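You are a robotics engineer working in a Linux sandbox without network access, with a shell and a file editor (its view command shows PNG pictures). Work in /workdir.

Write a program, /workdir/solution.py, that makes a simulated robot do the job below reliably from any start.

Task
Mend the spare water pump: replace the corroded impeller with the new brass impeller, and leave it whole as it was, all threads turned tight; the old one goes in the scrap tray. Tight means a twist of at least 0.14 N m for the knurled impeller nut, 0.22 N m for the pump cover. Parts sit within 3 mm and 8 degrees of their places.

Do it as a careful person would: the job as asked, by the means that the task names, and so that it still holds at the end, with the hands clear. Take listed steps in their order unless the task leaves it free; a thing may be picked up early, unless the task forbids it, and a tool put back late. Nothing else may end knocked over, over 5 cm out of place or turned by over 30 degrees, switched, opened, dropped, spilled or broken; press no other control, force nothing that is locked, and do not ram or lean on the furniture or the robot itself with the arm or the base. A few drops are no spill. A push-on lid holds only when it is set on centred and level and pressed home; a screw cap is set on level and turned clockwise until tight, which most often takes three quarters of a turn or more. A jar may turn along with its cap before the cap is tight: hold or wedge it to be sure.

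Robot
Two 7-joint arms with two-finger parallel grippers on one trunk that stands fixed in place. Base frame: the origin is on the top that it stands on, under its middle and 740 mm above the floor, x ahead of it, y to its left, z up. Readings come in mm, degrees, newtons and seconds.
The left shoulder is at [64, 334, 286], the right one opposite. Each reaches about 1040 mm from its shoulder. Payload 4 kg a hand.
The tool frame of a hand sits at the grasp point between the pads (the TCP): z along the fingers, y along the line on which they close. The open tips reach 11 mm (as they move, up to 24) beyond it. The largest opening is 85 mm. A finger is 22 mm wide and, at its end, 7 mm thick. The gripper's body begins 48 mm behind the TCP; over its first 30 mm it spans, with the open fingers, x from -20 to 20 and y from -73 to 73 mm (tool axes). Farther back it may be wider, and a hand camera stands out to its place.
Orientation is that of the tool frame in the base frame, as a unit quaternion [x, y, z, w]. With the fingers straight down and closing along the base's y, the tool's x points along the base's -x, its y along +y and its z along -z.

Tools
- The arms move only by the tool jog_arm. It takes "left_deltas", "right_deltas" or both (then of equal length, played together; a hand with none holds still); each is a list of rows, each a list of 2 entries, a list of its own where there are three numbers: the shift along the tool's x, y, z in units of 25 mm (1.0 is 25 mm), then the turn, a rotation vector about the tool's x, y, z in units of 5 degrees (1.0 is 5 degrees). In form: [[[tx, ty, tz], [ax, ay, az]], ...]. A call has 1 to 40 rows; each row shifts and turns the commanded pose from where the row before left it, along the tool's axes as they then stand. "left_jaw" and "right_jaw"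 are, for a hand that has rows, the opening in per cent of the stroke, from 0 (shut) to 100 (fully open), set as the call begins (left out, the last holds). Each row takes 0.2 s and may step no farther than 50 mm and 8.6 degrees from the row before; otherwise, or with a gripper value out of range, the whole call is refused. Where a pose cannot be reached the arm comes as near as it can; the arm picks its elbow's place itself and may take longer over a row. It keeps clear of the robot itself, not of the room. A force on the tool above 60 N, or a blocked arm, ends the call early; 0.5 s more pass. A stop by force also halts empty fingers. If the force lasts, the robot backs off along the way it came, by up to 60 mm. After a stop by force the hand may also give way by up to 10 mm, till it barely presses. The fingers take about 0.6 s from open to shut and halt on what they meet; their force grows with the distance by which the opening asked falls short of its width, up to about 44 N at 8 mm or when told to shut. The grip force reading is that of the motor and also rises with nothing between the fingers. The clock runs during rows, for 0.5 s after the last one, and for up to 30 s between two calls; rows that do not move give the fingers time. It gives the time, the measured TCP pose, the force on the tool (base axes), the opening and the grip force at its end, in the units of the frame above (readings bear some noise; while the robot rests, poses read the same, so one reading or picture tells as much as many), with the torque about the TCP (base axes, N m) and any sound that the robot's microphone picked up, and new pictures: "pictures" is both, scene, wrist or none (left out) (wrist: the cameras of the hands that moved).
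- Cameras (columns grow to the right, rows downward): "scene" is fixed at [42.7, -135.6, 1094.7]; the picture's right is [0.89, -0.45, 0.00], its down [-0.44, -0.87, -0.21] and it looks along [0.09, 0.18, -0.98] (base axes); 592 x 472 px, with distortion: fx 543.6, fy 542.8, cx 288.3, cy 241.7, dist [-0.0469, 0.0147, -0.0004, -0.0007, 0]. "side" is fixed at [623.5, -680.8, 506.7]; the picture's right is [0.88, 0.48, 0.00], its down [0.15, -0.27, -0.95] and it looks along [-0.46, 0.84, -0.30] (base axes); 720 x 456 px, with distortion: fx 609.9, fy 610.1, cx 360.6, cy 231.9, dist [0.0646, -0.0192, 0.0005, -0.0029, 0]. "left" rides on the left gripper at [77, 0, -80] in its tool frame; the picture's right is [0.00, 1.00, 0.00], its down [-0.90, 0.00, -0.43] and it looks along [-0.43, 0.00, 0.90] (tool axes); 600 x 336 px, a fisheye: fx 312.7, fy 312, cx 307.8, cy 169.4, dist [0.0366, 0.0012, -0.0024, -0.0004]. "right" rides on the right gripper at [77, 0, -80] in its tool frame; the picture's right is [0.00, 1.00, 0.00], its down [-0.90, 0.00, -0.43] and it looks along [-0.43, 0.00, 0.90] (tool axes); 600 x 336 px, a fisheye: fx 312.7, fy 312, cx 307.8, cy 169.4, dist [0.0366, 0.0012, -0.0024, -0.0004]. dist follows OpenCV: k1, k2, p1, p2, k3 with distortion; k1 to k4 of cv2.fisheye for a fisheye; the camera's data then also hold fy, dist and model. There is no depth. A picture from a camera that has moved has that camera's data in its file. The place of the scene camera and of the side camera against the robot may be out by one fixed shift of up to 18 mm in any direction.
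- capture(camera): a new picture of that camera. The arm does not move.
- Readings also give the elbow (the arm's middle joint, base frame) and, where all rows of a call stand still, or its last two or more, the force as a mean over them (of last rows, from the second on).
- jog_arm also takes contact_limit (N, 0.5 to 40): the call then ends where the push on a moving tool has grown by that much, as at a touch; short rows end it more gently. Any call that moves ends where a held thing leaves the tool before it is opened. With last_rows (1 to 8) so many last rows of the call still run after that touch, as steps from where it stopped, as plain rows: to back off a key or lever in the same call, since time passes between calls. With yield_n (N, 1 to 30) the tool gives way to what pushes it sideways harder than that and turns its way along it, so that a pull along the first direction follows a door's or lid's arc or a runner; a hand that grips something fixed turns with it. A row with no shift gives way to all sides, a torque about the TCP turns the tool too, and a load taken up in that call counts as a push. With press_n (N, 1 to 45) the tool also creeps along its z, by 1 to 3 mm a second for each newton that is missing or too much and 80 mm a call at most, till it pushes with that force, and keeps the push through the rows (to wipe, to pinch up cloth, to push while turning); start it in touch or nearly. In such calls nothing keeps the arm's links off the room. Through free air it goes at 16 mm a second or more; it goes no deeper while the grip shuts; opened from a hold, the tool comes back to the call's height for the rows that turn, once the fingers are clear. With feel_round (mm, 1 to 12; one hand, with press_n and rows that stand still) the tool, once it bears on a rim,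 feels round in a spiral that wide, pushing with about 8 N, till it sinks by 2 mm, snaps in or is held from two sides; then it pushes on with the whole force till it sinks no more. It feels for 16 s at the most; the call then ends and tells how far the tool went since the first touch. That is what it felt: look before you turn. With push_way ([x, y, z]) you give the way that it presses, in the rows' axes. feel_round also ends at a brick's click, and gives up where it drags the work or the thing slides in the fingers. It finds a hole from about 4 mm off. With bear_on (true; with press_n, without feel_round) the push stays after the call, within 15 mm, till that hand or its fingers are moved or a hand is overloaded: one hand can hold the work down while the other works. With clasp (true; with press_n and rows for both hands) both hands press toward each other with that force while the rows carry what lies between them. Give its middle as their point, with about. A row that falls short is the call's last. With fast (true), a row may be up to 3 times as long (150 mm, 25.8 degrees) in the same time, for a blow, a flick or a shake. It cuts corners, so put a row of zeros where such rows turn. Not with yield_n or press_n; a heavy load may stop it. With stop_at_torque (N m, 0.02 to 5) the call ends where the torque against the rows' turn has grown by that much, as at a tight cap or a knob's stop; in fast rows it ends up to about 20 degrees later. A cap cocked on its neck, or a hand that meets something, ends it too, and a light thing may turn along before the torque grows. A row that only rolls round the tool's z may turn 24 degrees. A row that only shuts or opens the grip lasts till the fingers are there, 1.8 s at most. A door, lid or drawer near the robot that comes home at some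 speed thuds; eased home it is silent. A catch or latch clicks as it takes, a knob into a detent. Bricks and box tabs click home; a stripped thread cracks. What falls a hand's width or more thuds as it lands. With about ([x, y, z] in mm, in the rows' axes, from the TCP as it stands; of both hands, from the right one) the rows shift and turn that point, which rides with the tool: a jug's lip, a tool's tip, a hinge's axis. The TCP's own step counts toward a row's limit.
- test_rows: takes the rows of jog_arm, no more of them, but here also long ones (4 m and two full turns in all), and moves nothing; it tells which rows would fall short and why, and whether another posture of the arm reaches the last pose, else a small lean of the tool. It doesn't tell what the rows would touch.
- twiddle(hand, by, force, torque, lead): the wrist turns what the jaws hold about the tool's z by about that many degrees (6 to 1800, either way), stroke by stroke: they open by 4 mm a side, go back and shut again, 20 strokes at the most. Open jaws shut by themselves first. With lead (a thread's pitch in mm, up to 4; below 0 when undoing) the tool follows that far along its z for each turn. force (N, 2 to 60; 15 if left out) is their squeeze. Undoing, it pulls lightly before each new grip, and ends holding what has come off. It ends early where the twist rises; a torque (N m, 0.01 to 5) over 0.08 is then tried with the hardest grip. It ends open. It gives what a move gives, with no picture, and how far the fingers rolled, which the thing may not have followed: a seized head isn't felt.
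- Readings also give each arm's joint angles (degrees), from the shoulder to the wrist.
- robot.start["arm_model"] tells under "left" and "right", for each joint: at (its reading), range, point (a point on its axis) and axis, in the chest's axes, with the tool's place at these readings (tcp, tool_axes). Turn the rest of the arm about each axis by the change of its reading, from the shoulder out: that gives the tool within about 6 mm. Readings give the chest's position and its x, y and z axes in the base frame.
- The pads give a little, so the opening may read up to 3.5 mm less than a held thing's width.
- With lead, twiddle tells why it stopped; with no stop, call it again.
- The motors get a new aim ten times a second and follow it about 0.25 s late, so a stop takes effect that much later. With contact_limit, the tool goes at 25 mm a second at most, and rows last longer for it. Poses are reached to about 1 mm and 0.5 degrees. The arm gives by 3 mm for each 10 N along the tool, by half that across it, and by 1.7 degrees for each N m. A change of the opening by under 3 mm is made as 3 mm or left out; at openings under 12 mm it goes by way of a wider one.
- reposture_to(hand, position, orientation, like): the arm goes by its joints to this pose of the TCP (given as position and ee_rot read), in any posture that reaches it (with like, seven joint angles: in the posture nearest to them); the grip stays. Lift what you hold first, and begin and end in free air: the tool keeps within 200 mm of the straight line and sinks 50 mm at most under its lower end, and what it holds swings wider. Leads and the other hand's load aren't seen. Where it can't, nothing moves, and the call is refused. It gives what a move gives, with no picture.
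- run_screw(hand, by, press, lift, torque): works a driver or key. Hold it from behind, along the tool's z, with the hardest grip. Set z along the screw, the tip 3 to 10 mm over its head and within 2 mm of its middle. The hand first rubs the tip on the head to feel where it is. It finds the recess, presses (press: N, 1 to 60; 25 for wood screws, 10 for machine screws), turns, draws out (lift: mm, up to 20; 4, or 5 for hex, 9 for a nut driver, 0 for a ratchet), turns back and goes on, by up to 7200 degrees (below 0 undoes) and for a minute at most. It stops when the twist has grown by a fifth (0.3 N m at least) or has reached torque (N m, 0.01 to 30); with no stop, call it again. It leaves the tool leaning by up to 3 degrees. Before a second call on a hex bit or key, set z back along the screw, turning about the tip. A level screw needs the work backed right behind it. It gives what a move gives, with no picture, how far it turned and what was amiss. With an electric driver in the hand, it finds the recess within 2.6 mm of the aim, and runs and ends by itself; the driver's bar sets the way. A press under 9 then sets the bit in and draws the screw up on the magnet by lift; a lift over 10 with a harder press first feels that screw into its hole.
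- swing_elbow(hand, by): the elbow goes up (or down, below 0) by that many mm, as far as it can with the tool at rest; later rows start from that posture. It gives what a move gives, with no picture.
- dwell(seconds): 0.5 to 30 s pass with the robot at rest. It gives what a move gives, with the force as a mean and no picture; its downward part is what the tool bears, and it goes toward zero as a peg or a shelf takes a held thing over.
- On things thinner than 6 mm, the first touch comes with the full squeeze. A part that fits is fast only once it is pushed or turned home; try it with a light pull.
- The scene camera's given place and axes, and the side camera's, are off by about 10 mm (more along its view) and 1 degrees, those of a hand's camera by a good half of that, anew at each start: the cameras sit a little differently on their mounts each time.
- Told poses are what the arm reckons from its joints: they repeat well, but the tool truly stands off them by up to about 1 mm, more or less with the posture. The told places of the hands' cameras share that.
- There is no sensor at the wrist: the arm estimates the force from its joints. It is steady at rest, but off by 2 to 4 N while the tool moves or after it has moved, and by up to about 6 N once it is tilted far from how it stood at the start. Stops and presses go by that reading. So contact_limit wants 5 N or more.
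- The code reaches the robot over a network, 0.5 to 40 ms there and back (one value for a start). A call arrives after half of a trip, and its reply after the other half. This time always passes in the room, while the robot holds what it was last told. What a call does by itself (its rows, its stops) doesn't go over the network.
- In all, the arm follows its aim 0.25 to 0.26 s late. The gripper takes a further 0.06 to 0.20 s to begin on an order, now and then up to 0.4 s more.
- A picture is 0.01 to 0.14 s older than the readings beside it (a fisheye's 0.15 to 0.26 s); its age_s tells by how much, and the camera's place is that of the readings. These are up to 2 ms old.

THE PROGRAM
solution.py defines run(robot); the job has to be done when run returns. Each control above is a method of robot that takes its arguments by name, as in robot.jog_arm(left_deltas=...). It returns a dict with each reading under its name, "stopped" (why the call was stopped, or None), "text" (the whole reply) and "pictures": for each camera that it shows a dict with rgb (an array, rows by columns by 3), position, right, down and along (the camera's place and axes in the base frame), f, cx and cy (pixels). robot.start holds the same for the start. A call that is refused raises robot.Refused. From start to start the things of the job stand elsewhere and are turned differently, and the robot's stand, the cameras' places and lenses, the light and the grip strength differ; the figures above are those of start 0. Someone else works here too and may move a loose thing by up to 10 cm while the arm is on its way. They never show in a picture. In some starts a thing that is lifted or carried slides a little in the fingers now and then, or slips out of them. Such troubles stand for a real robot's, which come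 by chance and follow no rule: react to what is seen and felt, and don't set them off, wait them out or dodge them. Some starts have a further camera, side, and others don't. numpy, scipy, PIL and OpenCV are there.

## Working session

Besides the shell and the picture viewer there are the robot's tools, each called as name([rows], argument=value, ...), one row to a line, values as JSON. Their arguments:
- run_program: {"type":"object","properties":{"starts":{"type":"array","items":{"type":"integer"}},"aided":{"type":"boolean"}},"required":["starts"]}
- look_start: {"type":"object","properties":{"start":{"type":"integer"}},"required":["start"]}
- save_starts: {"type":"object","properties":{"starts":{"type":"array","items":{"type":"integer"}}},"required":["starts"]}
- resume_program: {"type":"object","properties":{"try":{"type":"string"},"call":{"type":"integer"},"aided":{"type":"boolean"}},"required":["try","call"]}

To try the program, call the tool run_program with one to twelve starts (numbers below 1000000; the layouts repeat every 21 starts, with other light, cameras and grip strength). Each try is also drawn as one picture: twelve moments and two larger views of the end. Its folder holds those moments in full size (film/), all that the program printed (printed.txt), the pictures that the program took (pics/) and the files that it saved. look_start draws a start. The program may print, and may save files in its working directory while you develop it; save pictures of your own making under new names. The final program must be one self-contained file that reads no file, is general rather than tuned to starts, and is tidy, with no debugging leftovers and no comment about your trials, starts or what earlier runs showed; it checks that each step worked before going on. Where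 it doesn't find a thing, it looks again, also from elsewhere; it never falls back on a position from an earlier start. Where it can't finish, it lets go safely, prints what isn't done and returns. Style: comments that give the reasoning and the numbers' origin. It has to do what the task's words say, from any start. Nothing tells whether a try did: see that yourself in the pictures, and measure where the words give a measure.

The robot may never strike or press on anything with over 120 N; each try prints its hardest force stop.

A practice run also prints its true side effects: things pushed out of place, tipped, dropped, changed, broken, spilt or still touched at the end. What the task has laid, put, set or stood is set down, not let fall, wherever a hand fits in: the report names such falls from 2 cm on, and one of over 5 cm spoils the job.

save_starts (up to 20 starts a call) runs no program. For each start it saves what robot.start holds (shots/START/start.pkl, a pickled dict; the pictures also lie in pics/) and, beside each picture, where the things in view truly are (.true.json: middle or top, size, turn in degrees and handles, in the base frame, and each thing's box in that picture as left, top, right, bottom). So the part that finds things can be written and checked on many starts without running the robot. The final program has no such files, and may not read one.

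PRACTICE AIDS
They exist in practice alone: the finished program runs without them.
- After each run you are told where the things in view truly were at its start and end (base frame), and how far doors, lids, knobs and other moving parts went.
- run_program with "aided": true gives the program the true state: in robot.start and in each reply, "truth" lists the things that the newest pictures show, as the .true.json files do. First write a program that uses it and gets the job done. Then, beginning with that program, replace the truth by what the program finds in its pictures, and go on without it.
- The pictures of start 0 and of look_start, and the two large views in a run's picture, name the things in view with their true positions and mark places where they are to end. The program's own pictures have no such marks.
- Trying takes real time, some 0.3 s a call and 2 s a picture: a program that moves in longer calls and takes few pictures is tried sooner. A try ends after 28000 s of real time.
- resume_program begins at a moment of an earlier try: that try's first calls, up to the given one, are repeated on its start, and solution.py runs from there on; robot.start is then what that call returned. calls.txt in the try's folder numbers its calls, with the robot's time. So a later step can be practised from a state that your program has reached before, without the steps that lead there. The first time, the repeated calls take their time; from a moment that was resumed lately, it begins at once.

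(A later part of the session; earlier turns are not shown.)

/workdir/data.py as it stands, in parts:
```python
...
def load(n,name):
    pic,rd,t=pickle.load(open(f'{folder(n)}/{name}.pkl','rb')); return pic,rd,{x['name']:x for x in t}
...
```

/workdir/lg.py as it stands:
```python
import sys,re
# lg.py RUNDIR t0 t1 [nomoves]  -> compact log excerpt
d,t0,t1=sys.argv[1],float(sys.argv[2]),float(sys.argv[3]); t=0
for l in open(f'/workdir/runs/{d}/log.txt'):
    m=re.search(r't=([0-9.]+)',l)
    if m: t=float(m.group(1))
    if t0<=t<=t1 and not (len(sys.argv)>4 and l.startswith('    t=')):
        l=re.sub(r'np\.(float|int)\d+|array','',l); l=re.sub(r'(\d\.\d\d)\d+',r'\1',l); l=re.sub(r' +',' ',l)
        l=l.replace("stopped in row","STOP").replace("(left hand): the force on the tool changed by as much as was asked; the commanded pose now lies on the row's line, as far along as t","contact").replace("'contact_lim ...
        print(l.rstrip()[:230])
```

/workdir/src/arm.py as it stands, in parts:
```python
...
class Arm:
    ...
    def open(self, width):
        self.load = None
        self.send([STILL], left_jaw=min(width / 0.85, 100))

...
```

run_program(starts=[100,101,102,103,104,105,106,107,108,109,110,111], aided=true)

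```text
start 100: the program ran to its end; ended at 1848 s after 2045 calls; force stops 0; side effects: wp cover on the floor; picture: runs/035_start100/film.png
truly, at the start (base frame, mm): new brass impeller middle [174.0, -321.0, 12.0], turned -37.0 degrees; pump cover middle [20.0, -200.0, 169.0], turned 0.0 degrees; scrap tray top [210.0, -180.0, 4.0], turned -90.0 degrees; leaflet middle [309.0, 13.0, 133.0], turned -7.0 degrees; yoke middle [386.0, -195.0, 19.0], turned 0.0 degrees; small enamel cup middle [490.0, -230.0, 17.0], turned 0.0 degrees
truly, at the end (base frame, mm): new brass impeller middle [20.0, -200.0, 140.0], turned 0.0 degrees; diffuser ring middle [-140.0, -202.0, 15.0], turned -135.0 degrees; knurled impeller nut middle [20.0, -200.0, 159.0], turned 4.0 degrees; pump cover middle [802.0, -267.0, -707.0], turned -29.0 degrees; corroded impeller middle [207.0, -183.0, 16.0], turned 0.0 degrees; scrap tray top [210.0, -180.0, 4.0], turned -90.0 degrees; scrap tray middle [210.0, -180.0, 11.0], turned 0.0 degrees; leaflet middle [309.0, 13.0, 133.0], turned -7.0 degrees; yoke middle [386.0, -195.0, 19.0], turned 0.0 degrees
(dropped impeller nut): looking for it
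The impeller nut is tight: 0.49 N m.
(dropped pump cover): looking for it
(dropped pump cover): looking for it
Stopped: the pump cover is nowhere to be seen. Not done: screw the cover tight; lift the hand clear.
t=1848 | {'reach': 933, 'look': 177} | t=326 thud | t=326 DROP impeller r142 z124 | t=708 thud, thud, thud | t=708 DROP pump cov r24 z236 | t=774 WRONG find_part:pump | t=842 WRONG find_part:pump | t=908 WRONG find_part:pump | t=928 DROP pump cov r0 z243 | t=985 WRONG find_part:pump | t=1007 FALSE spot:pump cover | t=1069 WRONG find_part:pump | t=1139 WRONG find_part:pump | t=1208 WRONG find_part:pump | t=1240 FALSE spot:pump cover

start 101: the program ran to its end; ended at 729 s after 561 calls; force stops 0; side effects: none; picture: runs/035_start101/film.png
truly, at the start (base frame, mm): new brass impeller middle [288.0, -93.0, 12.0], turned 112.0 degrees; pump cover middle [150.0, -130.0, 169.0], turned 90.0 degrees; scrap tray top [130.0, 60.0, 4.0], turned 0.0 degrees
truly, at the end (base frame, mm): new brass impeller middle [150.0, -130.0, 140.0], turned 1.0 degrees; diffuser ring middle [150.0, -131.0, 155.0], turned 95.0 degrees; pump cover middle [150.0, -130.0, 169.0], turned 174.0 degrees; corroded impeller middle [132.0, 55.0, 16.0], turned 135.0 degrees; scrap tray top [130.0, 60.0, 4.0], turned 0.0 degrees; scrap tray middle [130.0, 60.0, 11.0], turned 90.0 degrees
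(dropped brass impeller): looking for it
(dropped brass impeller): looking for it
(dropped impeller nut): looking for it
The impeller nut is tight: 0.50 N m.
the pump cover slipped from the fingers: looking for it
The pump cover is tight: 0.83 N m.
The pump is mended.
t=729 | {'reach': 95, 'look': 36} | t=325 DROP brass im r144 z103 | t=361 thud | t=361 DROP brass im r71 z222 | t=416 DROP impeller r143 z169

start 102: the program ran to its end; ended at 902 s after 905 calls; force stops 0; side effects: none; picture: runs/035_start102/film.png
truly, at the start (base frame, mm): new brass impeller middle [157.0, -326.0, 12.0], turned -17.0 degrees; pump cover middle [20.0, -200.0, 169.0], turned 0.0 degrees; scrap tray top [210.0, -180.0, 4.0], turned -90.0 degrees; leaflet middle [332.0, 48.0, 133.0], turned -16.0 degrees; feed auger middle [465.0, -324.0, 24.0], turned 0.0 degrees
truly, at the end (base frame, mm): new brass impeller middle [20.0, -200.0, 140.0], turned 0.0 degrees; pump cover middle [20.0, -200.0, 169.0], turned 44.0 degrees; corroded impeller middle [208.0, -180.0, 16.0], turned 0.0 degrees; scrap tray top [210.0, -180.0, 4.0], turned -90.0 degrees; scrap tray middle [210.0, -180.0, 11.0], turned 0.0 degrees
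(dropped impeller nut): looking for it
the brass impeller slipped from the fingers: looking for it
the fingers missed the brass impeller: looking for it
(dropped impeller nut): looking for it
The impeller nut is tight: 0.38 N m.
The pump cover is tight: 0.66 N m.
The pump is mended.
t=902 | {'reach': 224, 'look': 36} | t=328 DROP impeller r131 z61 | t=537 thud | t=537 DROP impeller r131 z213

start 103: the program ran to its end; ended at 685 s after 516 calls; force stops 0; side effects: none; picture: runs/035_start103/film.png
truly, at the start (base frame, mm): new brass impeller middle [279.0, 12.0, 12.0], turned 82.0 degrees; pump cover middle [150.0, -130.0, 169.0], turned 90.0 degrees; scrap tray top [130.0, 60.0, 4.0], turned 0.0 degrees
truly, at the end (base frame, mm): new brass impeller middle [150.0, -130.0, 140.0], turned 87.0 degrees; diffuser ring middle [150.0, -130.0, 155.0], turned 90.0 degrees; pump cover middle [150.0, -130.0, 169.0], turned -180.0 degrees; corroded impeller middle [137.0, 60.0, 16.0], turned 42.0 degrees; scrap tray top [130.0, 60.0, 4.0], turned 0.0 degrees; scrap tray middle [130.0, 60.0, 11.0], turned 90.0 degrees
(dropped impeller nut): looking for it
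(dropped brass impeller): looking for it
The impeller nut is tight: 0.29 N m.
(dropped diffuser ring): looking for it
The pump cover is tight: 0.99 N m.
The pump is mended.
t=685 | {'reach': 91, 'look': 32} | t=252 thud | t=252 DROP impeller r141 z104 | t=348 thud | t=348 DROP brass im r193 z164 | t=560 DROP diffuser r163 z145

start 104: the program ran to its end; ended at 829 s after 754 calls; force stops 0; side effects: none; picture: runs/035_start104/film.png
truly, at the start (base frame, mm): new brass impeller middle [209.0, -305.0, 12.0], turned 0.0 degrees; pump cover middle [20.0, -200.0, 169.0], turned 0.0 degrees; scrap tray top [210.0, -180.0, 4.0], turned -90.0 degrees; leaflet middle [364.0, 90.0, 133.0], turned 16.0 degrees; yoke middle [386.0, -195.0, 19.0], turned 0.0 degrees; small enamel cup middle [490.0, -230.0, 17.0], turned 0.0 degrees; feed auger middle [465.0, -324.0, 24.0], turned 0.0 degrees
truly, at the end (base frame, mm): new brass impeller middle [20.0, -200.0, 140.0], turned 2.0 degrees; pump cover middle [20.0, -200.0, 169.0], turned 47.0 degrees; corroded impeller middle [209.0, -180.0, 16.0], turned 2.0 degrees; scrap tray top [210.0, -180.0, 4.0], turned -90.0 degrees; scrap tray middle [210.0, -180.0, 11.0], turned 0.0 degrees
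(dropped diffuser ring): looking for it
(dropped impeller nut): looking for it
The impeller nut is tight: 0.42 N m.
the fingers missed the pump cover: looking for it
The pump cover is tight: 0.87 N m.
The pump is mended.
t=829 | {'reach': 104, 'look': 29} | t=147 thud | t=147 DROP diffuser r156 z221 | t=326 DROP impeller r44 z211

start 105: the program ran to its end; ended at 763 s after 604 calls; force stops 0; side effects: wp cover is still touched; picture: runs/035_start105/film.png
truly, at the start (base frame, mm): new brass impeller middle [262.0, -32.0, 12.0], turned 66.0 degrees; pump cover middle [150.0, -130.0, 169.0], turned 90.0 degrees; scrap tray top [130.0, 60.0, 4.0], turned 0.0 degrees
truly, at the end (base frame, mm): new brass impeller middle [150.0, -130.0, 140.0], turned -1.0 degrees; pump cover middle [150.0, -130.0, 173.0], turned 97.0 degrees; corroded impeller middle [130.0, 58.0, 16.0], turned 135.0 degrees; scrap tray top [130.0, 60.0, 4.0], turned 0.0 degrees; scrap tray middle [130.0, 60.0, 11.0], turned 90.0 degrees; yoke middle [145.0, 236.0, 19.0], turned 90.0 degrees; leaflet middle [-198.0, 131.0, 133.0], turned 100.0 degrees
(dropped impeller nut): looking for it
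(dropped impeller nut): looking for it
The impeller nut is tight: 0.32 N m.
(dropped diffuser ring): looking for it
the arm did not get where it was sent (out of reach): trying another way
the arm did not get where it was sent (out of reach): trying another way
the arm did not get where it was sent (out of reach): trying another way
the arm did not get where it was sent (out of reach): trying another way
the arm did not get where it was sent (out of reach): trying another way
the arm did not get where it was sent (out of reach): trying another way
the arm did not get where it was sent (out of reach): trying another way
the arm did not get where it was sent (out of reach): trying another way
the arm did not get where it was sent (out of reach): trying another way
the arm did not get where it was sent (out of reach): trying another way
the arm did not get where it was sent (out of reach): trying another way
the arm did not get where it was sent (out of reach): trying another way
Stopped: 12 tries with the pump cover have failed. Not done: screw the cover tight; lift the hand clear.
t=763 | {'reach': 124, 'look': 38} | t=251 DROP impeller r45 z212 | t=378 thud | t=378 DROP impeller r115 z212 | t=560 thud | t=560 DROP diffuser r0 z222

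start 106: the program ran to its end; ended at 624 s after 481 calls; force stops 0; side effects: none; picture: runs/035_start106/film.png
truly, at the start (base frame, mm): new brass impeller middle [254.0, -56.0, 12.0], turned 65.0 degrees; pump cover middle [150.0, -130.0, 169.0], turned 90.0 degrees; scrap tray top [130.0, 60.0, 4.0], turned 0.0 degrees
truly, at the end (base frame, mm): new brass impeller middle [150.0, -130.0, 140.0], turned 1.0 degrees; diffuser ring middle [149.0, -130.0, 155.0], turned 175.0 degrees; pump cover middle [150.0, -130.0, 169.0], turned 179.0 degrees; corroded impeller middle [131.0, 57.0, 16.0], turned 135.0 degrees; scrap tray top [130.0, 60.0, 4.0], turned 0.0 degrees; scrap tray middle [130.0, 60.0, 11.0], turned 90.0 degrees; leaflet middle [-211.0, -18.0, 133.0], turned 75.0 degrees
The impeller nut is tight: 0.58 N m.
(dropped diffuser ring): looking for it
The pump cover is tight: 1.22 N m.
The pump is mended.
t=624 | {'reach': 87, 'look': 27} | t=501 DROP diffuser r163 z125

start 107: the program ran to its end; ended at 1569 s after 1415 calls; force stops 0; side effects: wp cover on the floor; picture: runs/035_start107/film.png
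truly, at the start (base frame, mm): new brass impeller middle [244.0, -289.0, 12.0], turned -33.0 degrees; pump cover middle [20.0, -200.0, 169.0], turned 0.0 degrees; scrap tray top [210.0, -180.0, 4.0], turned -90.0 degrees; leaflet middle [334.0, 123.0, 133.0], turned -18.0 degrees; yoke middle [386.0, -195.0, 19.0], turned 0.0 degrees; feed auger middle [465.0, -324.0, 24.0], turned 0.0 degrees; small enamel cup middle [490.0, -230.0, 17.0], turned 0.0 degrees
truly, at the end (base frame, mm): new brass impeller middle [20.0, -200.0, 140.0], turned -180.0 degrees; diffuser ring middle [-132.0, -141.0, 15.0], turned -80.0 degrees; knurled impeller nut middle [20.0, -200.0, 159.0], turned 44.0 degrees; pump cover middle [314.0, 539.0, -707.0], turned -125.0 degrees; corroded impeller middle [208.0, -177.0, 16.0], turned -4.0 degrees; scrap tray top [210.0, -180.0, 4.0], turned -90.0 degrees; scrap tray middle [210.0, -180.0, 11.0], turned 0.0 degrees; yoke middle [386.0, -195.0, 19.0], turned 0.0 degrees
(dropped corroded impeller): looking for it
The impeller nut is tight: 0.33 N m.
(dropped diffuser ring): looking for it
(dropped pump cover): looking for it
the fingers did not get the pump cover out of the pump: looking for it
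Stopped: the pump cover is nowhere to be seen. Not done: screw the cover tight; lift the hand clear.
t=1569 | {'reach': 441, 'look': 138} | t=366 DROP corroded r64 z222 | t=520 feel brass im z=163.9 | t=748 thud | t=748 DROP diffuser r119 z222 | t=807 thud, thud, thud | t=807 DROP pump cov r48 z235 | t=808 thud | t=867 WRONG find_part:pump | t=900 FALSE spot:pump cover | t=965 WRONG find_part:pump | t=986 WRONG find_part:pump | t=1047 WRONG find_part:pump | t=1126 WRONG find_part:pump | t=1197 WRONG find_part:pump

start 108: the program ran to its end; ended at 1240 s after 1738 calls; force stops 0; side effects: none; picture: runs/035_start108/film.png
truly, at the start (base frame, mm): new brass impeller middle [168.0, -278.0, 12.0], turned 5.0 degrees; pump cover middle [20.0, -200.0, 169.0], turned 0.0 degrees; scrap tray top [210.0, -180.0, 4.0], turned -90.0 degrees; leaflet middle [370.0, 91.0, 133.0], turned 9.0 degrees; feed auger middle [465.0, -324.0, 24.0], turned 0.0 degrees
truly, at the end (base frame, mm): new brass impeller middle [172.0, -153.0, 25.0], turned 14.0 degrees; pump cover middle [-139.0, -124.0, 29.0], turned 138.0 degrees; corroded impeller middle [213.0, -174.0, 16.0], turned 8.0 degrees; scrap tray top [205.0, -176.0, 4.0], turned -92.0 degrees; scrap tray middle [205.0, -176.0, 11.0], turned -2.0 degrees; yoke middle [386.0, -195.0, 19.0], turned 0.0 degrees
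(dropped pump cover): looking for it
(dropped diffuser ring): looking for it
the brass impeller slipped from the fingers: looking for it
(dropped brass impeller): looking for it
the fingers missed the brass impeller: looking for it
Stopped: the hand cannot get at the brass impeller. Not done: fit the brass impeller; screw the nut tight; put the diffuser ring back; screw the cover tight; lift the hand clear.
t=1240 | {'reach': 1063, 'look': 109} | t=120 thud | t=120 DROP pump cov r166 z214 | t=148 DROP diffuser r44 z222 | t=453 thud | t=453 DROP brass im r110 z222 | t=520 WRONG find_part:bras | t=535 WRONG spot:brass imp | t=542 WRONG spot:brass imp | t=548 WRONG spot:brass imp | t=554 WRONG spot:brass imp | t=560 WRONG spot:brass imp | t=567 WRONG spot:brass imp | t=573 WRONG spot:brass imp | t=669 WRONG spot:brass imp

start 109: the program ran to its end; ended at 1514 s after 1328 calls; force stops 0; side effects: none; picture: runs/035_start109/film.png
truly, at the start (base frame, mm): new brass impeller middle [205.0, -289.0, 12.0], turned -4.0 degrees; pump cover middle [20.0, -200.0, 169.0], turned 0.0 degrees; scrap tray top [210.0, -180.0, 4.0], turned -90.0 degrees; leaflet middle [294.0, 67.0, 133.0], turned 18.0 degrees
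truly, at the end (base frame, mm): new brass impeller middle [20.0, -200.0, 140.0], turned 0.0 degrees; diffuser ring middle [-140.0, -290.0, 15.0], turned -45.0 degrees; pump cover middle [-139.0, -150.0, 29.0], turned 45.0 degrees; corroded impeller middle [210.0, -182.0, 16.0], turned 0.0 degrees; scrap tray top [210.0, -180.0, 4.0], turned -90.0 degrees; scrap tray middle [210.0, -180.0, 11.0], turned 0.0 degrees; leaflet middle [294.0, 67.0, 133.0], turned 18.0 degrees; yoke middle [386.0, -195.0, 19.0], turned 0.0 degrees
(dropped impeller nut): looking for it
Stopped: the hand cannot get at the impeller nut. Not done: screw the nut tight; put the diffuser ring back; screw the cover tight; lift the hand clear.
t=1514 | {'reach': 589, 'look': 135} | t=329 thud | t=329 DROP impeller r83 z212 | t=360 WRONG find_part:impe | t=570 WRONG spot:impeller  | t=751 WRONG find_part:impe | t=851 WRONG find_part:impe | t=949 WRONG find_part:impe | t=1044 WRONG find_part:impe | t=1136 WRONG find_part:impe | t=1235 WRONG find_part:impe | t=1329 WRONG find_part:impe | t=1418 WRONG find_part:impe | t=1514 WRONG find_part:impe

start 110: the program ran to its end; ended at 1930 s after 1934 calls; force stops 0; side effects: none; picture: runs/035_start110/film.png
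truly, at the start (base frame, mm): new brass impeller middle [287.0, -67.0, 12.0], turned 85.0 degrees; pump cover middle [150.0, -130.0, 169.0], turned 90.0 degrees; scrap tray top [130.0, 60.0, 4.0], turned 0.0 degrees
truly, at the end (base frame, mm): new brass impeller middle [150.0, -130.0, 140.0], turned 0.0 degrees; diffuser ring middle [146.0, -242.0, 15.0], turned -69.0 degrees; knurled impeller nut middle [150.0, -130.0, 159.0], turned 100.0 degrees; pump cover middle [-11.0, -148.0, 29.0], turned -179.0 degrees; corroded impeller middle [133.0, 58.0, 16.0], turned 135.0 degrees; scrap tray top [130.0, 60.0, 4.0], turned 0.0 degrees; scrap tray middle [130.0, 60.0, 11.0], turned 90.0 degrees; leaflet middle [-213.0, -16.0, 133.0], turned 84.0 degrees; yoke middle [145.0, 236.0, 19.0], turned 90.0 degrees
(dropped diffuser ring): looking for it
the fingers did not get the diffuser ring out of the pump: looking for it
The impeller nut is tight: 0.57 N m.
(dropped diffuser ring): looking for it
the fingers missed the diffuser ring: looking for it
the fingers missed the diffuser ring: looking for it
Stopped: the hand cannot get at the diffuser ring. Not done: put the diffuser ring back; screw the cover tight; lift the hand clear.
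t=1930 | {'reach': 1066, 'look': 160} | t=131 DROP diffuser r69 z222 | t=227 WRONG find_part:diff | t=490 feel impeller z=184.9 | t=632 thud | t=632 DROP diffuser r0 z222 | t=926 WRONG find_part:diff | t=1025 WRONG find_part:diff | t=1040 FALSE spot:diffuser ri | t=1140 WRONG find_part:diff | t=1152 FALSE spot:diffuser ri | t=1264 WRONG find_part:diff | t=1366 WRONG find_part:diff | t=1379 FALSE spot:diffuser ri | t=1496 WRONG find_part:diff

start 111: the program ran to its end; ended at 2016 s after 1553 calls; force stops 0; side effects: none; picture: runs/035_start111/film.png
truly, at the start (base frame, mm): new brass impeller middle [185.0, -283.0, 12.0], turned -2.0 degrees; pump cover middle [20.0, -200.0, 169.0], turned 0.0 degrees; scrap tray top [210.0, -180.0, 4.0], turned -90.0 degrees; leaflet middle [322.0, 116.0, 133.0], turned -8.0 degrees
truly, at the end (base frame, mm): new brass impeller middle [20.0, -200.0, 140.0], turned -1.0 degrees; diffuser ring middle [-15.0, -100.0, 25.0], turned 90.0 degrees; knurled impeller nut middle [91.0, -77.0, 10.0], turned -25.0 degrees; pump cover middle [-140.0, -150.0, 29.0], turned -45.0 degrees; corroded impeller middle [224.0, -169.0, 16.0], turned 1.0 degrees; scrap tray top [210.0, -180.0, 4.0], turned -90.0 degrees; scrap tray middle [210.0, -180.0, 11.0], turned 0.0 degrees; yoke middle [386.0, -195.0, 19.0], turned 0.0 degrees
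(dropped diffuser ring): looking for it
the fingers did not get the diffuser ring out of the pump: looking for it
the fingers did not get the diffuser ring out of the pump: looking for it
(dropped corroded impeller): looking for it
the brass impeller slipped from the fingers: looking for it
(dropped impeller nut): looking for it
Stopped: the hand cannot get at the impeller nut. Not done: screw the nut tight; put the diffuser ring back; screw the cover tight; lift the hand clear.
t=2016 | {'reach': 520, 'look': 186} | t=145 thud | t=145 DROP diffuser r150 z222 | t=216 WRONG find_part:diff | t=314 WRONG find_part:diff | t=698 DROP corroded r71 z222 | t=770 WRONG find_part:corr | t=861 feel brass im z=166.9 | t=866 rock brass im z=166.0 | t=952 thud | t=952 DROP impeller r1 z212 | t=972 WRONG find_part:impe | t=1044 WRONG find_part:impe | t=1136 WRONG find_part:impe | t=1225 WRONG find_part:impe
```

```bash
cd /workdir && python3 lg.py 035_start105 690 740 | cut -c1-330 | head -60
```

```text
 t=692.1 n=18 p=[ 148.1 -130. 221.2] d=[-2.1 -0.3 -0.8] yaw=4 F=[0.5, -1.2, 0.3] Tz=-0.28 w=41.7 g=28.0
 t=692.8 n=1 p=[ 148.3 -129.5 222.1] d=[-1.9 0.2 0.1] yaw=4 F=[0.7, -1.5, 0.9] Tz=-0.23 w=41.7 g=29.3
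 t=694.7 n=7 p=[ 149.8 -129.7 212.3] d=[-0.4 0. 0.3] yaw=-45 F=[1.2, -1.1, 0.2] Tz=-0.19 w=41.7 g=28.4
 t=697.6 n=11 {cl: 10} p=[ 149.8 -130.1 176.2] d=[-0.4 -0.4 7.2] yaw=-45 F=[0.0, 0.1, 1.1] Tz=-0.08 w=41.3 g=28.7 STOP 11 contact
 t=698.7 n=2 {cl: 10} p=[ 149.9 -130.1 176.1] d=[-0.3 -0.4 7.1] yaw=-45 F=[0.3, -0.6, 0.5] Tz=-0.08 w=41.3 g=28.7 STOP 2 contacth
 t=699.9 n=1 {jaw: 65.76} p=[ 149.9 -130.1 176.1] d=[-0.3 -0.4 0. ] yaw=-45 F=[0.1, -0.6, 0.2] Tz=-0.09 w=56.6 g=0.1
 = seat True
 t=700.6 n=1 {jaw: 65.76} p=[ 149.9 -130.1 176.1] d=[-0.3 -0.4 0. ] yaw=-45 F=[0.0, -0.6, 0.1] Tz=-0.09 w=56.6 g=0.0
 t=701.5 n=2 p=[ 149.5 -130. 240.3] d=[-0.7 -0.3 0.3] yaw=-45 F=[0.0, -0.3, 0.6] Tz=-0.18 w=56.6 g=0.1
 = refit True
> refit:pump cover t=702
>> pick:pump cover t=702
 ROUTE [ -11.5 -148.4] slant 0 (0, 54.7, 4, (([ -11.5, -148.4, 121.5]), (-52.5), 0)) tests 1
 t=702.4 n=1 {jaw: 80.82} p=[ 149.5 -130. 240.3] d=[-0.7 -0.3 0.3] yaw=-45 F=[0.3, -0.2, 0.5] Tz=-0.18 w=69.0 g=0.1
 t=704.9 n=10 p=[ -12.5 -148.1 120.4] d=[-1. 0.3 -1.1] yaw=-52 F=[0.0, -1.3, 0.7] Tz=0.04 w=69.0 g=0.0
>>> spot:pump cover t=705
 t=705.6 n=1 p=[ -12.1 -148.1 121.2] d=[-0.6 0.3 -0.3] yaw=-52 F=[0.0, -1.3, 0.6] Tz=0.04 w=69.0 g=0.0
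 LOOK 38
 FIT 0.77 (([ -11.5, -148.4]), ([0., 0., 1.]), 0)
 PART True [ -11.4 -148.5] g0 tilt 0 yaw -98 False true (([ -12., -148., 29.]), -179.0, 0) cpu 0.1
 t=706.4 n=1 p=[ -12.1 -148.1 121.2] d=[-0.7 0.4 -0.3] yaw=-52 F=[0.0, -1.4, 0.7] Tz=0.05 w=69.0 g=0.0
 t=710.8 n=19 {cl: 7} p=[ -11.3 -148.5 48.1] d=[ 0.1 0. -0.9] yaw=-52 F=[-0.1, -0.8, 1.2] Tz=-0.15 w=69.0 g=0.1
 t=712.2 n=1 {jaw: 0} p=[ -11.3 -148.5 48.1] d=[ 0.1 0. -0.9] yaw=-52 F=[0.7, -0.7, 1.2] Tz=-0.17 w=55.8 g=28.5
>> seat:pump cover t=712
 t=715.9 n=16 p=[ 149.4 -129.8 234.9] d=[-0.8 -0.1 -0.1] yaw=-52 F=[-0.1, -0.8, -1.5] Tz=0.0 w=55.8 g=28.3
 t=716.6 n=1 p=[ 149.2 -129.9 235.1] d=[-1. -0.2 0.1] yaw=-52 F=[0.1, -0.6, -1.6] Tz=-0.01 w=55.8 g=28.7
 t=717.3 n=1 p=[ 149.7 -130.6 225.2] d=[-0.5 -0.9 0.2] yaw=-52 F=[0.3, -0.8, -1.4] Tz=-0.06 w=55.8 g=28.4
 t=720.0 n=10 {cl: 10} p=[ 150.3 -130.1 192.5] d=[ 0.1 -0.4 6.1] yaw=-52 F=[-0.8, -1.8, -1.9] Tz=-0.14 w=55.8 g=28.0 STOP 10 contact
 t=721.2 n=2 {cl: 10} p=[ 150.3 -130.1 192.5] d=[ 0.1 -0.4 6.1] yaw=-52 F=[-1.2, -2.5, -1.8] Tz=-0.09 w=55.8 g=28.0 STOP 2 contacth
 t=722.3 n=1 {jaw: 80.82} p=[ 150.3 -130.1 192.5] d=[ 0.1 -0.4 0. ] yaw=-52 F=[-0.1, -1.2, 1.3] Tz=-0.09 w=69.0 g=0.0
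 = seat True
>> screw_on:pump cover t=722
 t=723.0 n=1 {jaw: 80.82} p=[ 150.3 -130.1 192.4] d=[ 0.1 -0.4 -0.1] yaw=-52 F=[-0.1, -1.1, 1.3] Tz=-0.09 w=69.0 g=0.2
 t=723.7 n=1 p=[ 150.3 -130.1 192.5] d=[ 0.1 -0.4 0. ] yaw=-52 F=[-0.2, -1.2, 1.4] Tz=-0.09 w=69.0 g=0.0
 t=724.4 n=1 p=[ 150.4 -130.2 193.6] d=[ 0.2 -0.5 0.2] yaw=-52 F=[0.1, -1.2, 1.0] Tz=-0.06 w=69.0 g=0.1
 t=726.1 n=1 {jaw: 0} p=[ 150.4 -130.3 193.7] d=[ 0.2 -0.6 0.3] yaw=-52 F=[0.4, -0.4, 1.7] Tz=-0.03 w=55.8 g=29.0
 t=726.9 n=1 p=[ 150.4 -130.3 193.6] d=[ 0.2 -0.6 1.5] yaw=-52 F=[-0.2, -0.5, 3.1] Tz=-0.12 w=55.8 g=28.9
 t=728.8 n=6 p=[ 149.5 -130.2 193.1] d=[-0.7 -0.5 1. ] yaw=-188 F=[0.4, -0.6, 2.8] Tz=-0.1 w=55.8 g=28.4
 REACH left hand out of reach, approached as far as the arm can: row 4 (row 4: joint 6, 7 at its end (1 is at the shoulder); short by 1.0 mm and 7.0 degrees)
 t=730.3 n=5 p=[ 149.5 -130.2 193.1] d=[-0.7 -0.5 1. ] yaw=-188 F=[0.4, -0.8, 2.6] Tz=-0.07 w=55.8 g=28.7
 !! screw_on Blocked('the arm did not get where it was sent (out of reach)')
 !! refit Blocked('the arm did not get where it was sent (out of reach)')
> refit:pump cover t=730
>> take_out:pump cover t=730
 t=731.2 n=1 {jaw: 80.82} p=[ 149.5 -130.3 192. ] d=[ 0. -0.1 -1.1] yaw=-136 F=[0.0, -0.6, -0.4] Tz=-0.1 w=68.6 g=0.0
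 t=731.9 n=7 p=[ 149.4 -129.2 192.1] d=[ -0.8 0.5 -47.9] yaw=-188 F=[-0.6, -0.2, -0.2] Tz=-0.15 w=69.0 g=0.0
 REACH left hand out of reach, approached as far as the arm can: row 1 (row 1: joint 6, 7 at its end (1 is at the shoulder); short by 7.0 mm and 7.0 degrees)
 t=733.4 n=5 p=[ 149.3 -129.2 192.1] d=[ -0.9 0.5 -47.9] yaw=-188 F=[-0.6, -0.3, -0.2] Tz=-0.15 w=69.0 g=0.1
 !! take_out Blocked('the arm did not get where it was sent (out of reach)')
 !! refit Blocked('the arm did not get where it was sent (out of reach)')
> refit:pump cover t=733
>> take_out:pump cover t=733
 t=734.1 n=1 {jaw: 80.82} p=[ 149.3 -129.2 192.1] d=[0. 0. 0.] yaw=-136 F=[-0.7, -0.3, -0.2] Tz=-0.15 w=69.0 g=0.0
 t=734.8 n=7 p=[ 148. -128.7 192.2] d=[ -2.2 1. -47.8] yaw=-188 F=[-0.5, 0.1, -0.3] Tz=-0.13 w=69.0 g=0.0
 REACH left hand out of reach, approached as far as the arm can: row 1 (row 1: joint 6, 7 at its end (1 is at the shoulder); short by 7.0 mm and 7.0 degrees)
 t=736.3 n=5 p=[ 148. -128.7 192.2] d=[ -2.2 1. -47.8] yaw=-188 F=[-0.4, 0.0, -0.4] Tz=-0.12 w=69.0 g=0.2
 !! take_out Blocked('the arm did not get where it was sent (out of reach)')
 !! refit Blocked('the arm did not get where it was sent (out of reach)')
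> refit:pump cover t=736
>> take_out:pump cover t=736
```

```bash
cd /workdir && head -c 1200 runs/035_start105/calls.txt; ls runs/035_start105 | grep -v look; python3 - <<'E'
import pickle
s=pickle.load(open('/workdir/shots/0/start.pkl','rb')); print(s['arm_model']['left']['range'])
E
python3 lg.py 035_start105 556 692 x | grep -v "ROUTE.*None" | cut -c1-200 | head -50
```

```text
1 1.7 s reposture_to
2 5.7 s reposture_to
3 8.7 s jog_arm
4 15.0 s reposture_to
5 15.2 s test_rows
6 17.1 s jog_arm
7 18.6 s jog_arm
8 18.6 s capture
9 18.8 s test_rows
10 18.8 s test_rows
11 18.8 s test_rows
12 18.8 s test_rows
13 18.8 s test_rows
14 18.8 s test_rows
15 18.8 s test_rows
16 18.8 s test_rows
17 18.8 s test_rows
18 18.8 s test_rows
19 18.8 s test_rows
20 18.8 s test_rows
21 18.8 s test_rows
22 18.8 s test_rows
23 18.8 s test_rows
24 18.8 s test_rows
25 18.8 s test_rows
26 18.8 s test_rows
27 18.8 s test_rows
28 18.8 s test_rows
29 18.8 s test_rows
30 18.8 s test_rows
31 18.8 s test_rows
32 18.8 s test_rows
33 18.8 s test_rows
34 18.8 s test_rows
35 18.8 s test_rows
36 18.8 s test_rows
37 19.7 s jog_arm
38 20.4 s jog_arm
39 20.4 s capture
40 20.5 s test_rows
41 24.0 s jog_arm
42 24.7 s jog_arm
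43 24.7 s capture
44 24.7 s test_rows
45 25.6 s jog_arm
46 26.3 s jog_arm
47 26.3 s capture
48 26.3 s test_rows
49 28.0 s jog_arm
50 28.7 s jog_arm
51 28.7 s capture
52 28.7 s test_rows
53 30.5 s jog_arm
54 31.2 s jog_arm
55 31.2 s capture
56 31.2 s test_rows
57 33.3 s jog_arm
58 34.0 s jog_arm
59 34.0 s capture
60 34.0 s test_rows
61 35.1 s jog_arm
62 35.8 s jog_arm
63 35.8 s ccalls.txt
film
film.png
log.txt
pics
printed.txt
solution.py
[[-175.0, 175.0], [-126.0, 126.0], [-175.0, 175.0], [2.0, 145.0], [-175.0, 175.0], [-117.0, 117.0], [-175.0, 175.0]]
>> seat:diffuser ring t=556
 !! seat Slip('(dropped diffuser ring)')
 !! refit Slip('(dropped diffuser ring)')
> recover:diffuser ring t=562
 LOOK 28
>> find_part:diffuser ring t=566
 LOOK 29
 LOOK 30
 LOOK 31
 LOOK 32
 PART None [ 259.9 -296.4] g0 tilt 180 yaw 135 False true (([ 260., -300., 15.]), 42.0, 180) cpu 11.6
 PART None [ 259.9 -296.4] g0 tilt 180 yaw 135 False true (([ 260., -300., 15.]), 42.0, 180) cpu 11.8
> refit:diffuser ring t=605
>> pick:diffuser ring t=605
 ROUTE [ 259.9 -296.4] slant 142 (-142, 70, 4, (([ 290.3, -266. , 82. ]), (-135.0), -38)) tests 1
>>> spot:diffuser ring t=609
 LOOK 33
 FIT 0.86 (([ 259.9, -299.5]), ([ 0., 0., -1.]), 0)
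 PART True [ 259.9 -299.5] g0 tilt 180 yaw 135 False true (([ 260., -300., 15.]), 42.0, 180) cpu 0.1
>> lay_aside:diffuser ring t=616
 ROUTE [279.5 31.6] slant -142 (-142, 70, 4, (([279.5, 86.2, 89.6]), (90.0), 38)) tests 4
>>> spot:diffuser ring t=638
 LOOK 34
 FIT 0.87 (([275.1, 30.4]), ([ 0.1, -0.9, -0.5]), 0)
 PART True [275.1 30.4] g0 tilt 120 yaw -86 False true (([276., 29., 25.]), -115.0, 120) cpu 0.1
 = refit False
> refit:diffuser ring t=642
>> pick:diffuser ring t=642
 ROUTE [275.1 30.4] slant 100 (100, 70, 4, (([276.1, 17. , 97.3]), (-85.71), 20)) tests 1
>>> spot:diffuser ring t=647
 LOOK 35
 FIT 0.61 (([276.7, 27.2]), ([ 0.1, -0.9, -0.5]), 0)
 PART True [276.7 27.2] g0 tilt 120 yaw -86 False true (([276., 29., 25.]), -115.0, 120) cpu 0.1
>> lay_aside:diffuser ring t=654
 ROUTE [279.5 31.6] slant 100 (100, 70, 4, (([320.1, -3.3, 87.3]), (139.28), -38)) tests 6
>>> spot:diffuser ring t=672
 LOOK 36
 FIT 0.62 (([293.4, 16.5]), ([0., 0., 1.]), 0)
 PART True [294.5 15.2] g0 tilt 0 yaw 139 False true (([295., 15., 15.]), -23.0, 0) cpu 0.1
 = refit False
> refit:diffuser ring t=677
>> pick:diffuser ring t=677
 ROUTE [294.5 15.2] slant 0 (0, 41.9, 4, (([294.5, 15.2, 96. ]), (4.28), 0)) tests 1
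>>> spot:diffuser ring t=682
 LOOK 37
 FIT 0.72 (([296.1, 15.2]), ([0., 0., 1.]), 0)
 PART True [295.1 15.2] g0 tilt 0 yaw 139 False true (([295., 15., 15.]), -23.0, 0) cpu 0.1
>> seat:diffuser ring t=688
```

```bash
cd /workdir && for r in 108 109 110 111; do echo "== $r"; grep -hE "PART|^>+ (find_part|fish|search_head)|!!" runs/035_start$r/log.txt | sed 's/np\.\(float\|int\)[0-9]*//g; s/array//g; s/  */ /g' | awk '/WRONG/{w++} w>0 && n++<14' | cut -c1-170; done
```

```text
== 108
 PART None [ 163.4 -155.3] g4 tilt 0 yaw 3 False true (([ 172., -159., 26.]), 20.0, 27) WRONG cpu 33.3
 PART None [ 163.4 -155.3] g4 tilt 0 yaw 3 False true (([ 172., -159., 26.]), 20.0, 27) WRONG cpu 33.3
 PART True [ 165.7 -161.2] g4 tilt 128 yaw -152 False true (([ 172., -159., 26.]), 20.0, 27) WRONG cpu 0.1
 PART True [ 166.9 -157.7] g4 tilt 128 yaw 171 False true (([ 172., -159., 26.]), 20.0, 27) WRONG cpu 0.1
 PART True [ 164.6 -158.9] g4 tilt 128 yaw -171 False true (([ 172., -159., 26.]), 20.0, 27) WRONG cpu 0.1
 PART True [ 165.7 -158.9] g4 tilt 128 yaw 171 False true (([ 172., -159., 26.]), 20.0, 27) WRONG cpu 0.1
 PART True [ 166.9 -155.3] g4 tilt 128 yaw 152 False true (([ 172., -159., 26.]), 20.0, 27) WRONG cpu 0.1
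 PART True [ 165.7 -158.9] g4 tilt 128 yaw 171 False true (([ 172., -159., 26.]), 20.0, 27) WRONG cpu 0.1
 PART True [ 165.7 -156.5] g4 tilt 128 yaw 171 False true (([ 172., -159., 26.]), 20.0, 27) WRONG cpu 0.1
 !! pick Slip('the fingers missed the brass impeller')
 !! refit Slip('the fingers missed the brass impeller')
>> find_part:brass impeller t=588
>>> search_head:brass impeller t=649
 PART None [ 164.4 -152.8] g4 tilt 0 yaw 22 False true (([ 172., -153., 25.]), 14.0, 24) cpu 36.4
== 109
 PART None [ 18.2 -140. ] g14 tilt 90 yaw -90 False true (([-195., 9., 7.]), 111.0, 180) WRONG cpu 11.9
 PART None [ 18.2 -140. ] g14 tilt 90 yaw -90 False true (([-195., 9., 7.]), 111.0, 180) WRONG cpu 11.9
>>> find_part:impeller nut t=360
>>>> search_head:impeller nut t=426
 PART None [-190.3 7.4] g0 tilt 0 yaw -90 False true (([-195., 9., 7.]), 111.0, 180) cpu 51.5
 PART True [-194.8 7.3] g0 tilt 0 yaw -90 False true (([-195., 9., 7.]), 111.0, 180) cpu 0.7
 PART True [ -71.3 -328.1] g0 tilt 0 yaw -225 False true (([ -70., -329., 7.]), -23.0, 180) cpu 0.7
 PART True [ 209.9 -182.1] g4 tilt 0 yaw 22 False true (([ 210., -182., 16.]), 0.0, 0) cpu 0.1
 PART True [ 204.5 -288.1] g0 tilt 0 yaw 18 False true (([ 205., -289., 12.]), -4.0, 0) cpu 0.2
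 PART True [ -98.1 -303.3] g0 tilt 90 yaw 15 False true (([ -19., -289., 7.]), -24.0, 180) WRONG cpu 0.8
>>> find_part:impeller nut t=575
 PART None [ -19.9 -289.8] g0 tilt 180 yaw 15 False true (([ -19., -289., 7.]), -24.0, 180) cpu 7.8
>>> find_part:impeller nut t=592
>>>> search_head:impeller nut t=653
== 110
 PART None [ 153. -128.4] g128 tilt 180 yaw 0 False true (([ 149., -131., 155.]), -151.0, 0) WRONG cpu 39.2
 PART None [ 153. -128.4] g128 tilt 180 yaw 0 False true (([ 149., -131., 155.]), -151.0, 0) WRONG cpu 39.2
>>> fish:diffuser ring t=227
 !! fish Slip('the fingers did not get the diffuser ring out of the pump')
 !! pick Slip('the fingers did not get the diffuser ring out of the pump')
 !! put_aside Slip('the fingers did not get the diffuser ring out of the pump')
 PART None [ 149.6 -130.5] g128 tilt 180 yaw -18 True true (([ 149., -131., 155.]), -150.0, 0) cpu 0.1
 PART True [ 178.6 -290.1] g0 tilt 0 yaw 27 False true (([ 178., -290., 15.]), -106.0, 0) cpu 0.1
 PART True [ 271. -161.9] g0 tilt 0 yaw -98 False true (([ 271., -161., 7.]), 105.0, 0) cpu 0.8
 PART True [133.6 56.5] g4 tilt 0 yaw -22 False true (([133., 58., 16.]), 135.0, 0) cpu 0.2
 PART True [286.9 -68.3] g0 tilt 0 yaw 17 False true (([287., -67., 12.]), 85.0, 0) cpu 0.2
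 PART True [ 271.5 -162.5] g0 tilt 0 yaw -98 False true (([ 271., -161., 7.]), 105.0, 0) cpu 0.9
 PART True [ 178.3 -290.2] g0 tilt 0 yaw 27 False true (([ 178., -290., 15.]), -106.0, 0) cpu 0.1
 !! seat Slip('(dropped diffuser ring)')
== 111
 PART None [ 21.9 -196.8] g128 tilt 180 yaw 0 False true (([ -15., -100., 25.]), 90.0, 121) WRONG cpu 34.2
 PART None [ 21.9 -196.8] g128 tilt 180 yaw 0 False true (([ -15., -100., 25.]), 90.0, 121) WRONG cpu 34.2
>>> fish:diffuser ring t=216
 !! fish Slip('the fingers did not get the diffuser ring out of the pump')
 !! pick Slip('the fingers did not get the diffuser ring out of the pump')
 !! put_aside Slip('the fingers did not get the diffuser ring out of the pump')
>> find_part:diffuser ring t=239
>>> search_head:diffuser ring t=306
 PART None [ 21.9 -196.8] g128 tilt 180 yaw 18 False true (([ -15., -100., 25.]), 90.0, 121) WRONG cpu 43.0
 PART None [ 21.9 -196.8] g128 tilt 180 yaw 18 False true (([ -15., -100., 25.]), 90.0, 121) WRONG cpu 43.1
>>> fish:diffuser ring t=314
 !! fish Slip('the fingers did not get the diffuser ring out of the pump')
 !! pick Slip('the fingers did not get the diffuser ring out of the pump')
 !! put_aside Slip('the fingers did not get the diffuser ring out of the pump')
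```

```bash
cd /workdir && F='s/np\.\(float\|int\)[0-9]*//g; s/array//g; s/  */ /g'; echo 109; python3 lg.py 035_start109 590 760 x | cut -c1-170 | head -24; echo 110; python3 lg.py 035_start110 630 930 x | grep -v "ROUTE.*None" | cut -c1-170 | head -60; echo 111;  python3 lg.py 035_start111 325 700 x | grep -E "PART|^> " | cut -c1-170 | head -20
```

```text
109
 PART None [ -19.9 -289.8] g0 tilt 180 yaw 15 False true (([ -19., -289., 7.]), -24.0, 180) cpu 7.8
 ROUTE [ -19.9 -289.8] slant 142 None tests 13
 ROUTE [ -19.9 -289.8] slant 160 None tests 12
 ROUTE [ -19.9 -289.8] slant -180 None tests 0
>>> find_part:impeller nut t=592
 LOOK 39
 LOOK 40
 LOOK 41
 LOOK 42
 LOOK 43
 LOOK 44
>>>> search_head:impeller nut t=653
 LOOK 45
 LOOK 46
 LOOK 47
 = search_head []
 PART None [ -18.1 -292.3] g0 tilt 180 yaw 15 False true (([ -19., -289., 7.]), -24.0, 180) cpu 42.2
 ROUTE [ -18.1 -292.3] slant 142 None tests 15
 ROUTE [ -18.1 -292.3] slant 160 None tests 14
 ROUTE [ -18.1 -292.3] slant -180 None tests 0
>>> find_part:impeller nut t=660
 LOOK 48
 LOOK 49
 LOOK 50
110
 !! seat Slip('(dropped diffuser ring)')
 !! refit Slip('(dropped diffuser ring)')
> recover:diffuser ring t=634
 LOOK 35
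 PART None [ 150.1 -130.4] g0 tilt 0 yaw 27 True true (([ 146., -242., 15.]), -69.0, 0) cpu 0.1
> refit:diffuser ring t=638
>> take_out:diffuser ring t=638
 !! take_out Slip('the fingers missed the diffuser ring')
 !! refit Slip('the fingers missed the diffuser ring')
> recover:diffuser ring t=646
 LOOK 36
 PART None [ 150.2 -129.9] g0 tilt 0 yaw 27 True true (([ 146., -242., 15.]), -69.0, 0) cpu 0.1
> refit:diffuser ring t=649
>> take_out:diffuser ring t=649
 !! take_out Slip('the fingers missed the diffuser ring')
 !! refit Slip('the fingers missed the diffuser ring')
> recover:diffuser ring t=657
>> find_part:diffuser ring t=659
 LOOK 37
 LOOK 38
 LOOK 39
 LOOK 40
 PART None [ 146.7 -243.2] g0 tilt 0 yaw 27 False true (([ 146., -242., 15.]), -69.0, 0) cpu 15.2
 PART None [ 146.7 -243.2] g0 tilt 0 yaw 27 False true (([ 146., -242., 15.]), -69.0, 0) cpu 15.2
> refit:diffuser ring t=696
>> pick:diffuser ring t=696
>>> find_part:diffuser ring t=696
 LOOK 41
 LOOK 42
 PART None [ 146.6 -242.7] g0 tilt 0 yaw 27 False true (([ 146., -242., 15.]), -69.0, 0) cpu 8.8
>>> find_part:diffuser ring t=714
 LOOK 43
 LOOK 44
 LOOK 45
 LOOK 46
 LOOK 47
 LOOK 48
 LOOK 49
 LOOK 50
>>>> search_head:diffuser ring t=809
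 LOOK 51
 LOOK 52
 LOOK 53
 = search_head [(0.62, ([ 154.8, -139.5]), ([ 0.2, -0.2, 1. ]), 132), (0.64, ([ 140.5, -131.6]), ([-0.2, 0.1, 1. ]), 136)]
 PART None [ 147. -242.9] g0 tilt 0 yaw 27 False true (([ 146., -242., 15.]), -69.0, 0) cpu 40.8
>>> find_part:diffuser ring t=822
 LOOK 54
 LOOK 55
 LOOK 56
 LOOK 57
 LOOK 58
 LOOK 59
 LOOK 60
>>>> search_head:diffuser ring t=910
 LOOK 61
 LOOK 62
 LOOK 63
 = search_head [(0.64, ([ 142.1, -133.2]), ([-0.2, -0.1, -1. ]), 136), (0.62, ([ 140.5, -133.2]), ([-0.2, -0.1, -1. ]), 136)]
 PART None [ 66.7 -70.6] g0 tilt 120 yaw -69 False true (([ 146., -242., 15.]), -69.0, 0) WRONG cpu 37.8
>>> find_part:diffuser ring t=926
111
> recover:diffuser ring t=334
 PART None [-14.3 -99.5] g0 tilt 120 yaw -17 False true (([ -15., -100., 25.]), 90.0, 121) cpu 42.3
 PART None [-14.3 -99.5] g0 tilt 120 yaw -17 False true (([ -15., -100., 25.]), 90.0, 121) cpu 42.3
> put_aside:diffuser ring t=409
> put_aside:impeller nut t=409
 PART True [ 70.2 -79.8] g0 tilt 0 yaw -60 False true (([ 69., -81., 7.]), 7.0, 0) cpu 0.8
> find_shaft t=669
> scrap:corroded impeller t=680
> recover:corroded impeller t=700
```

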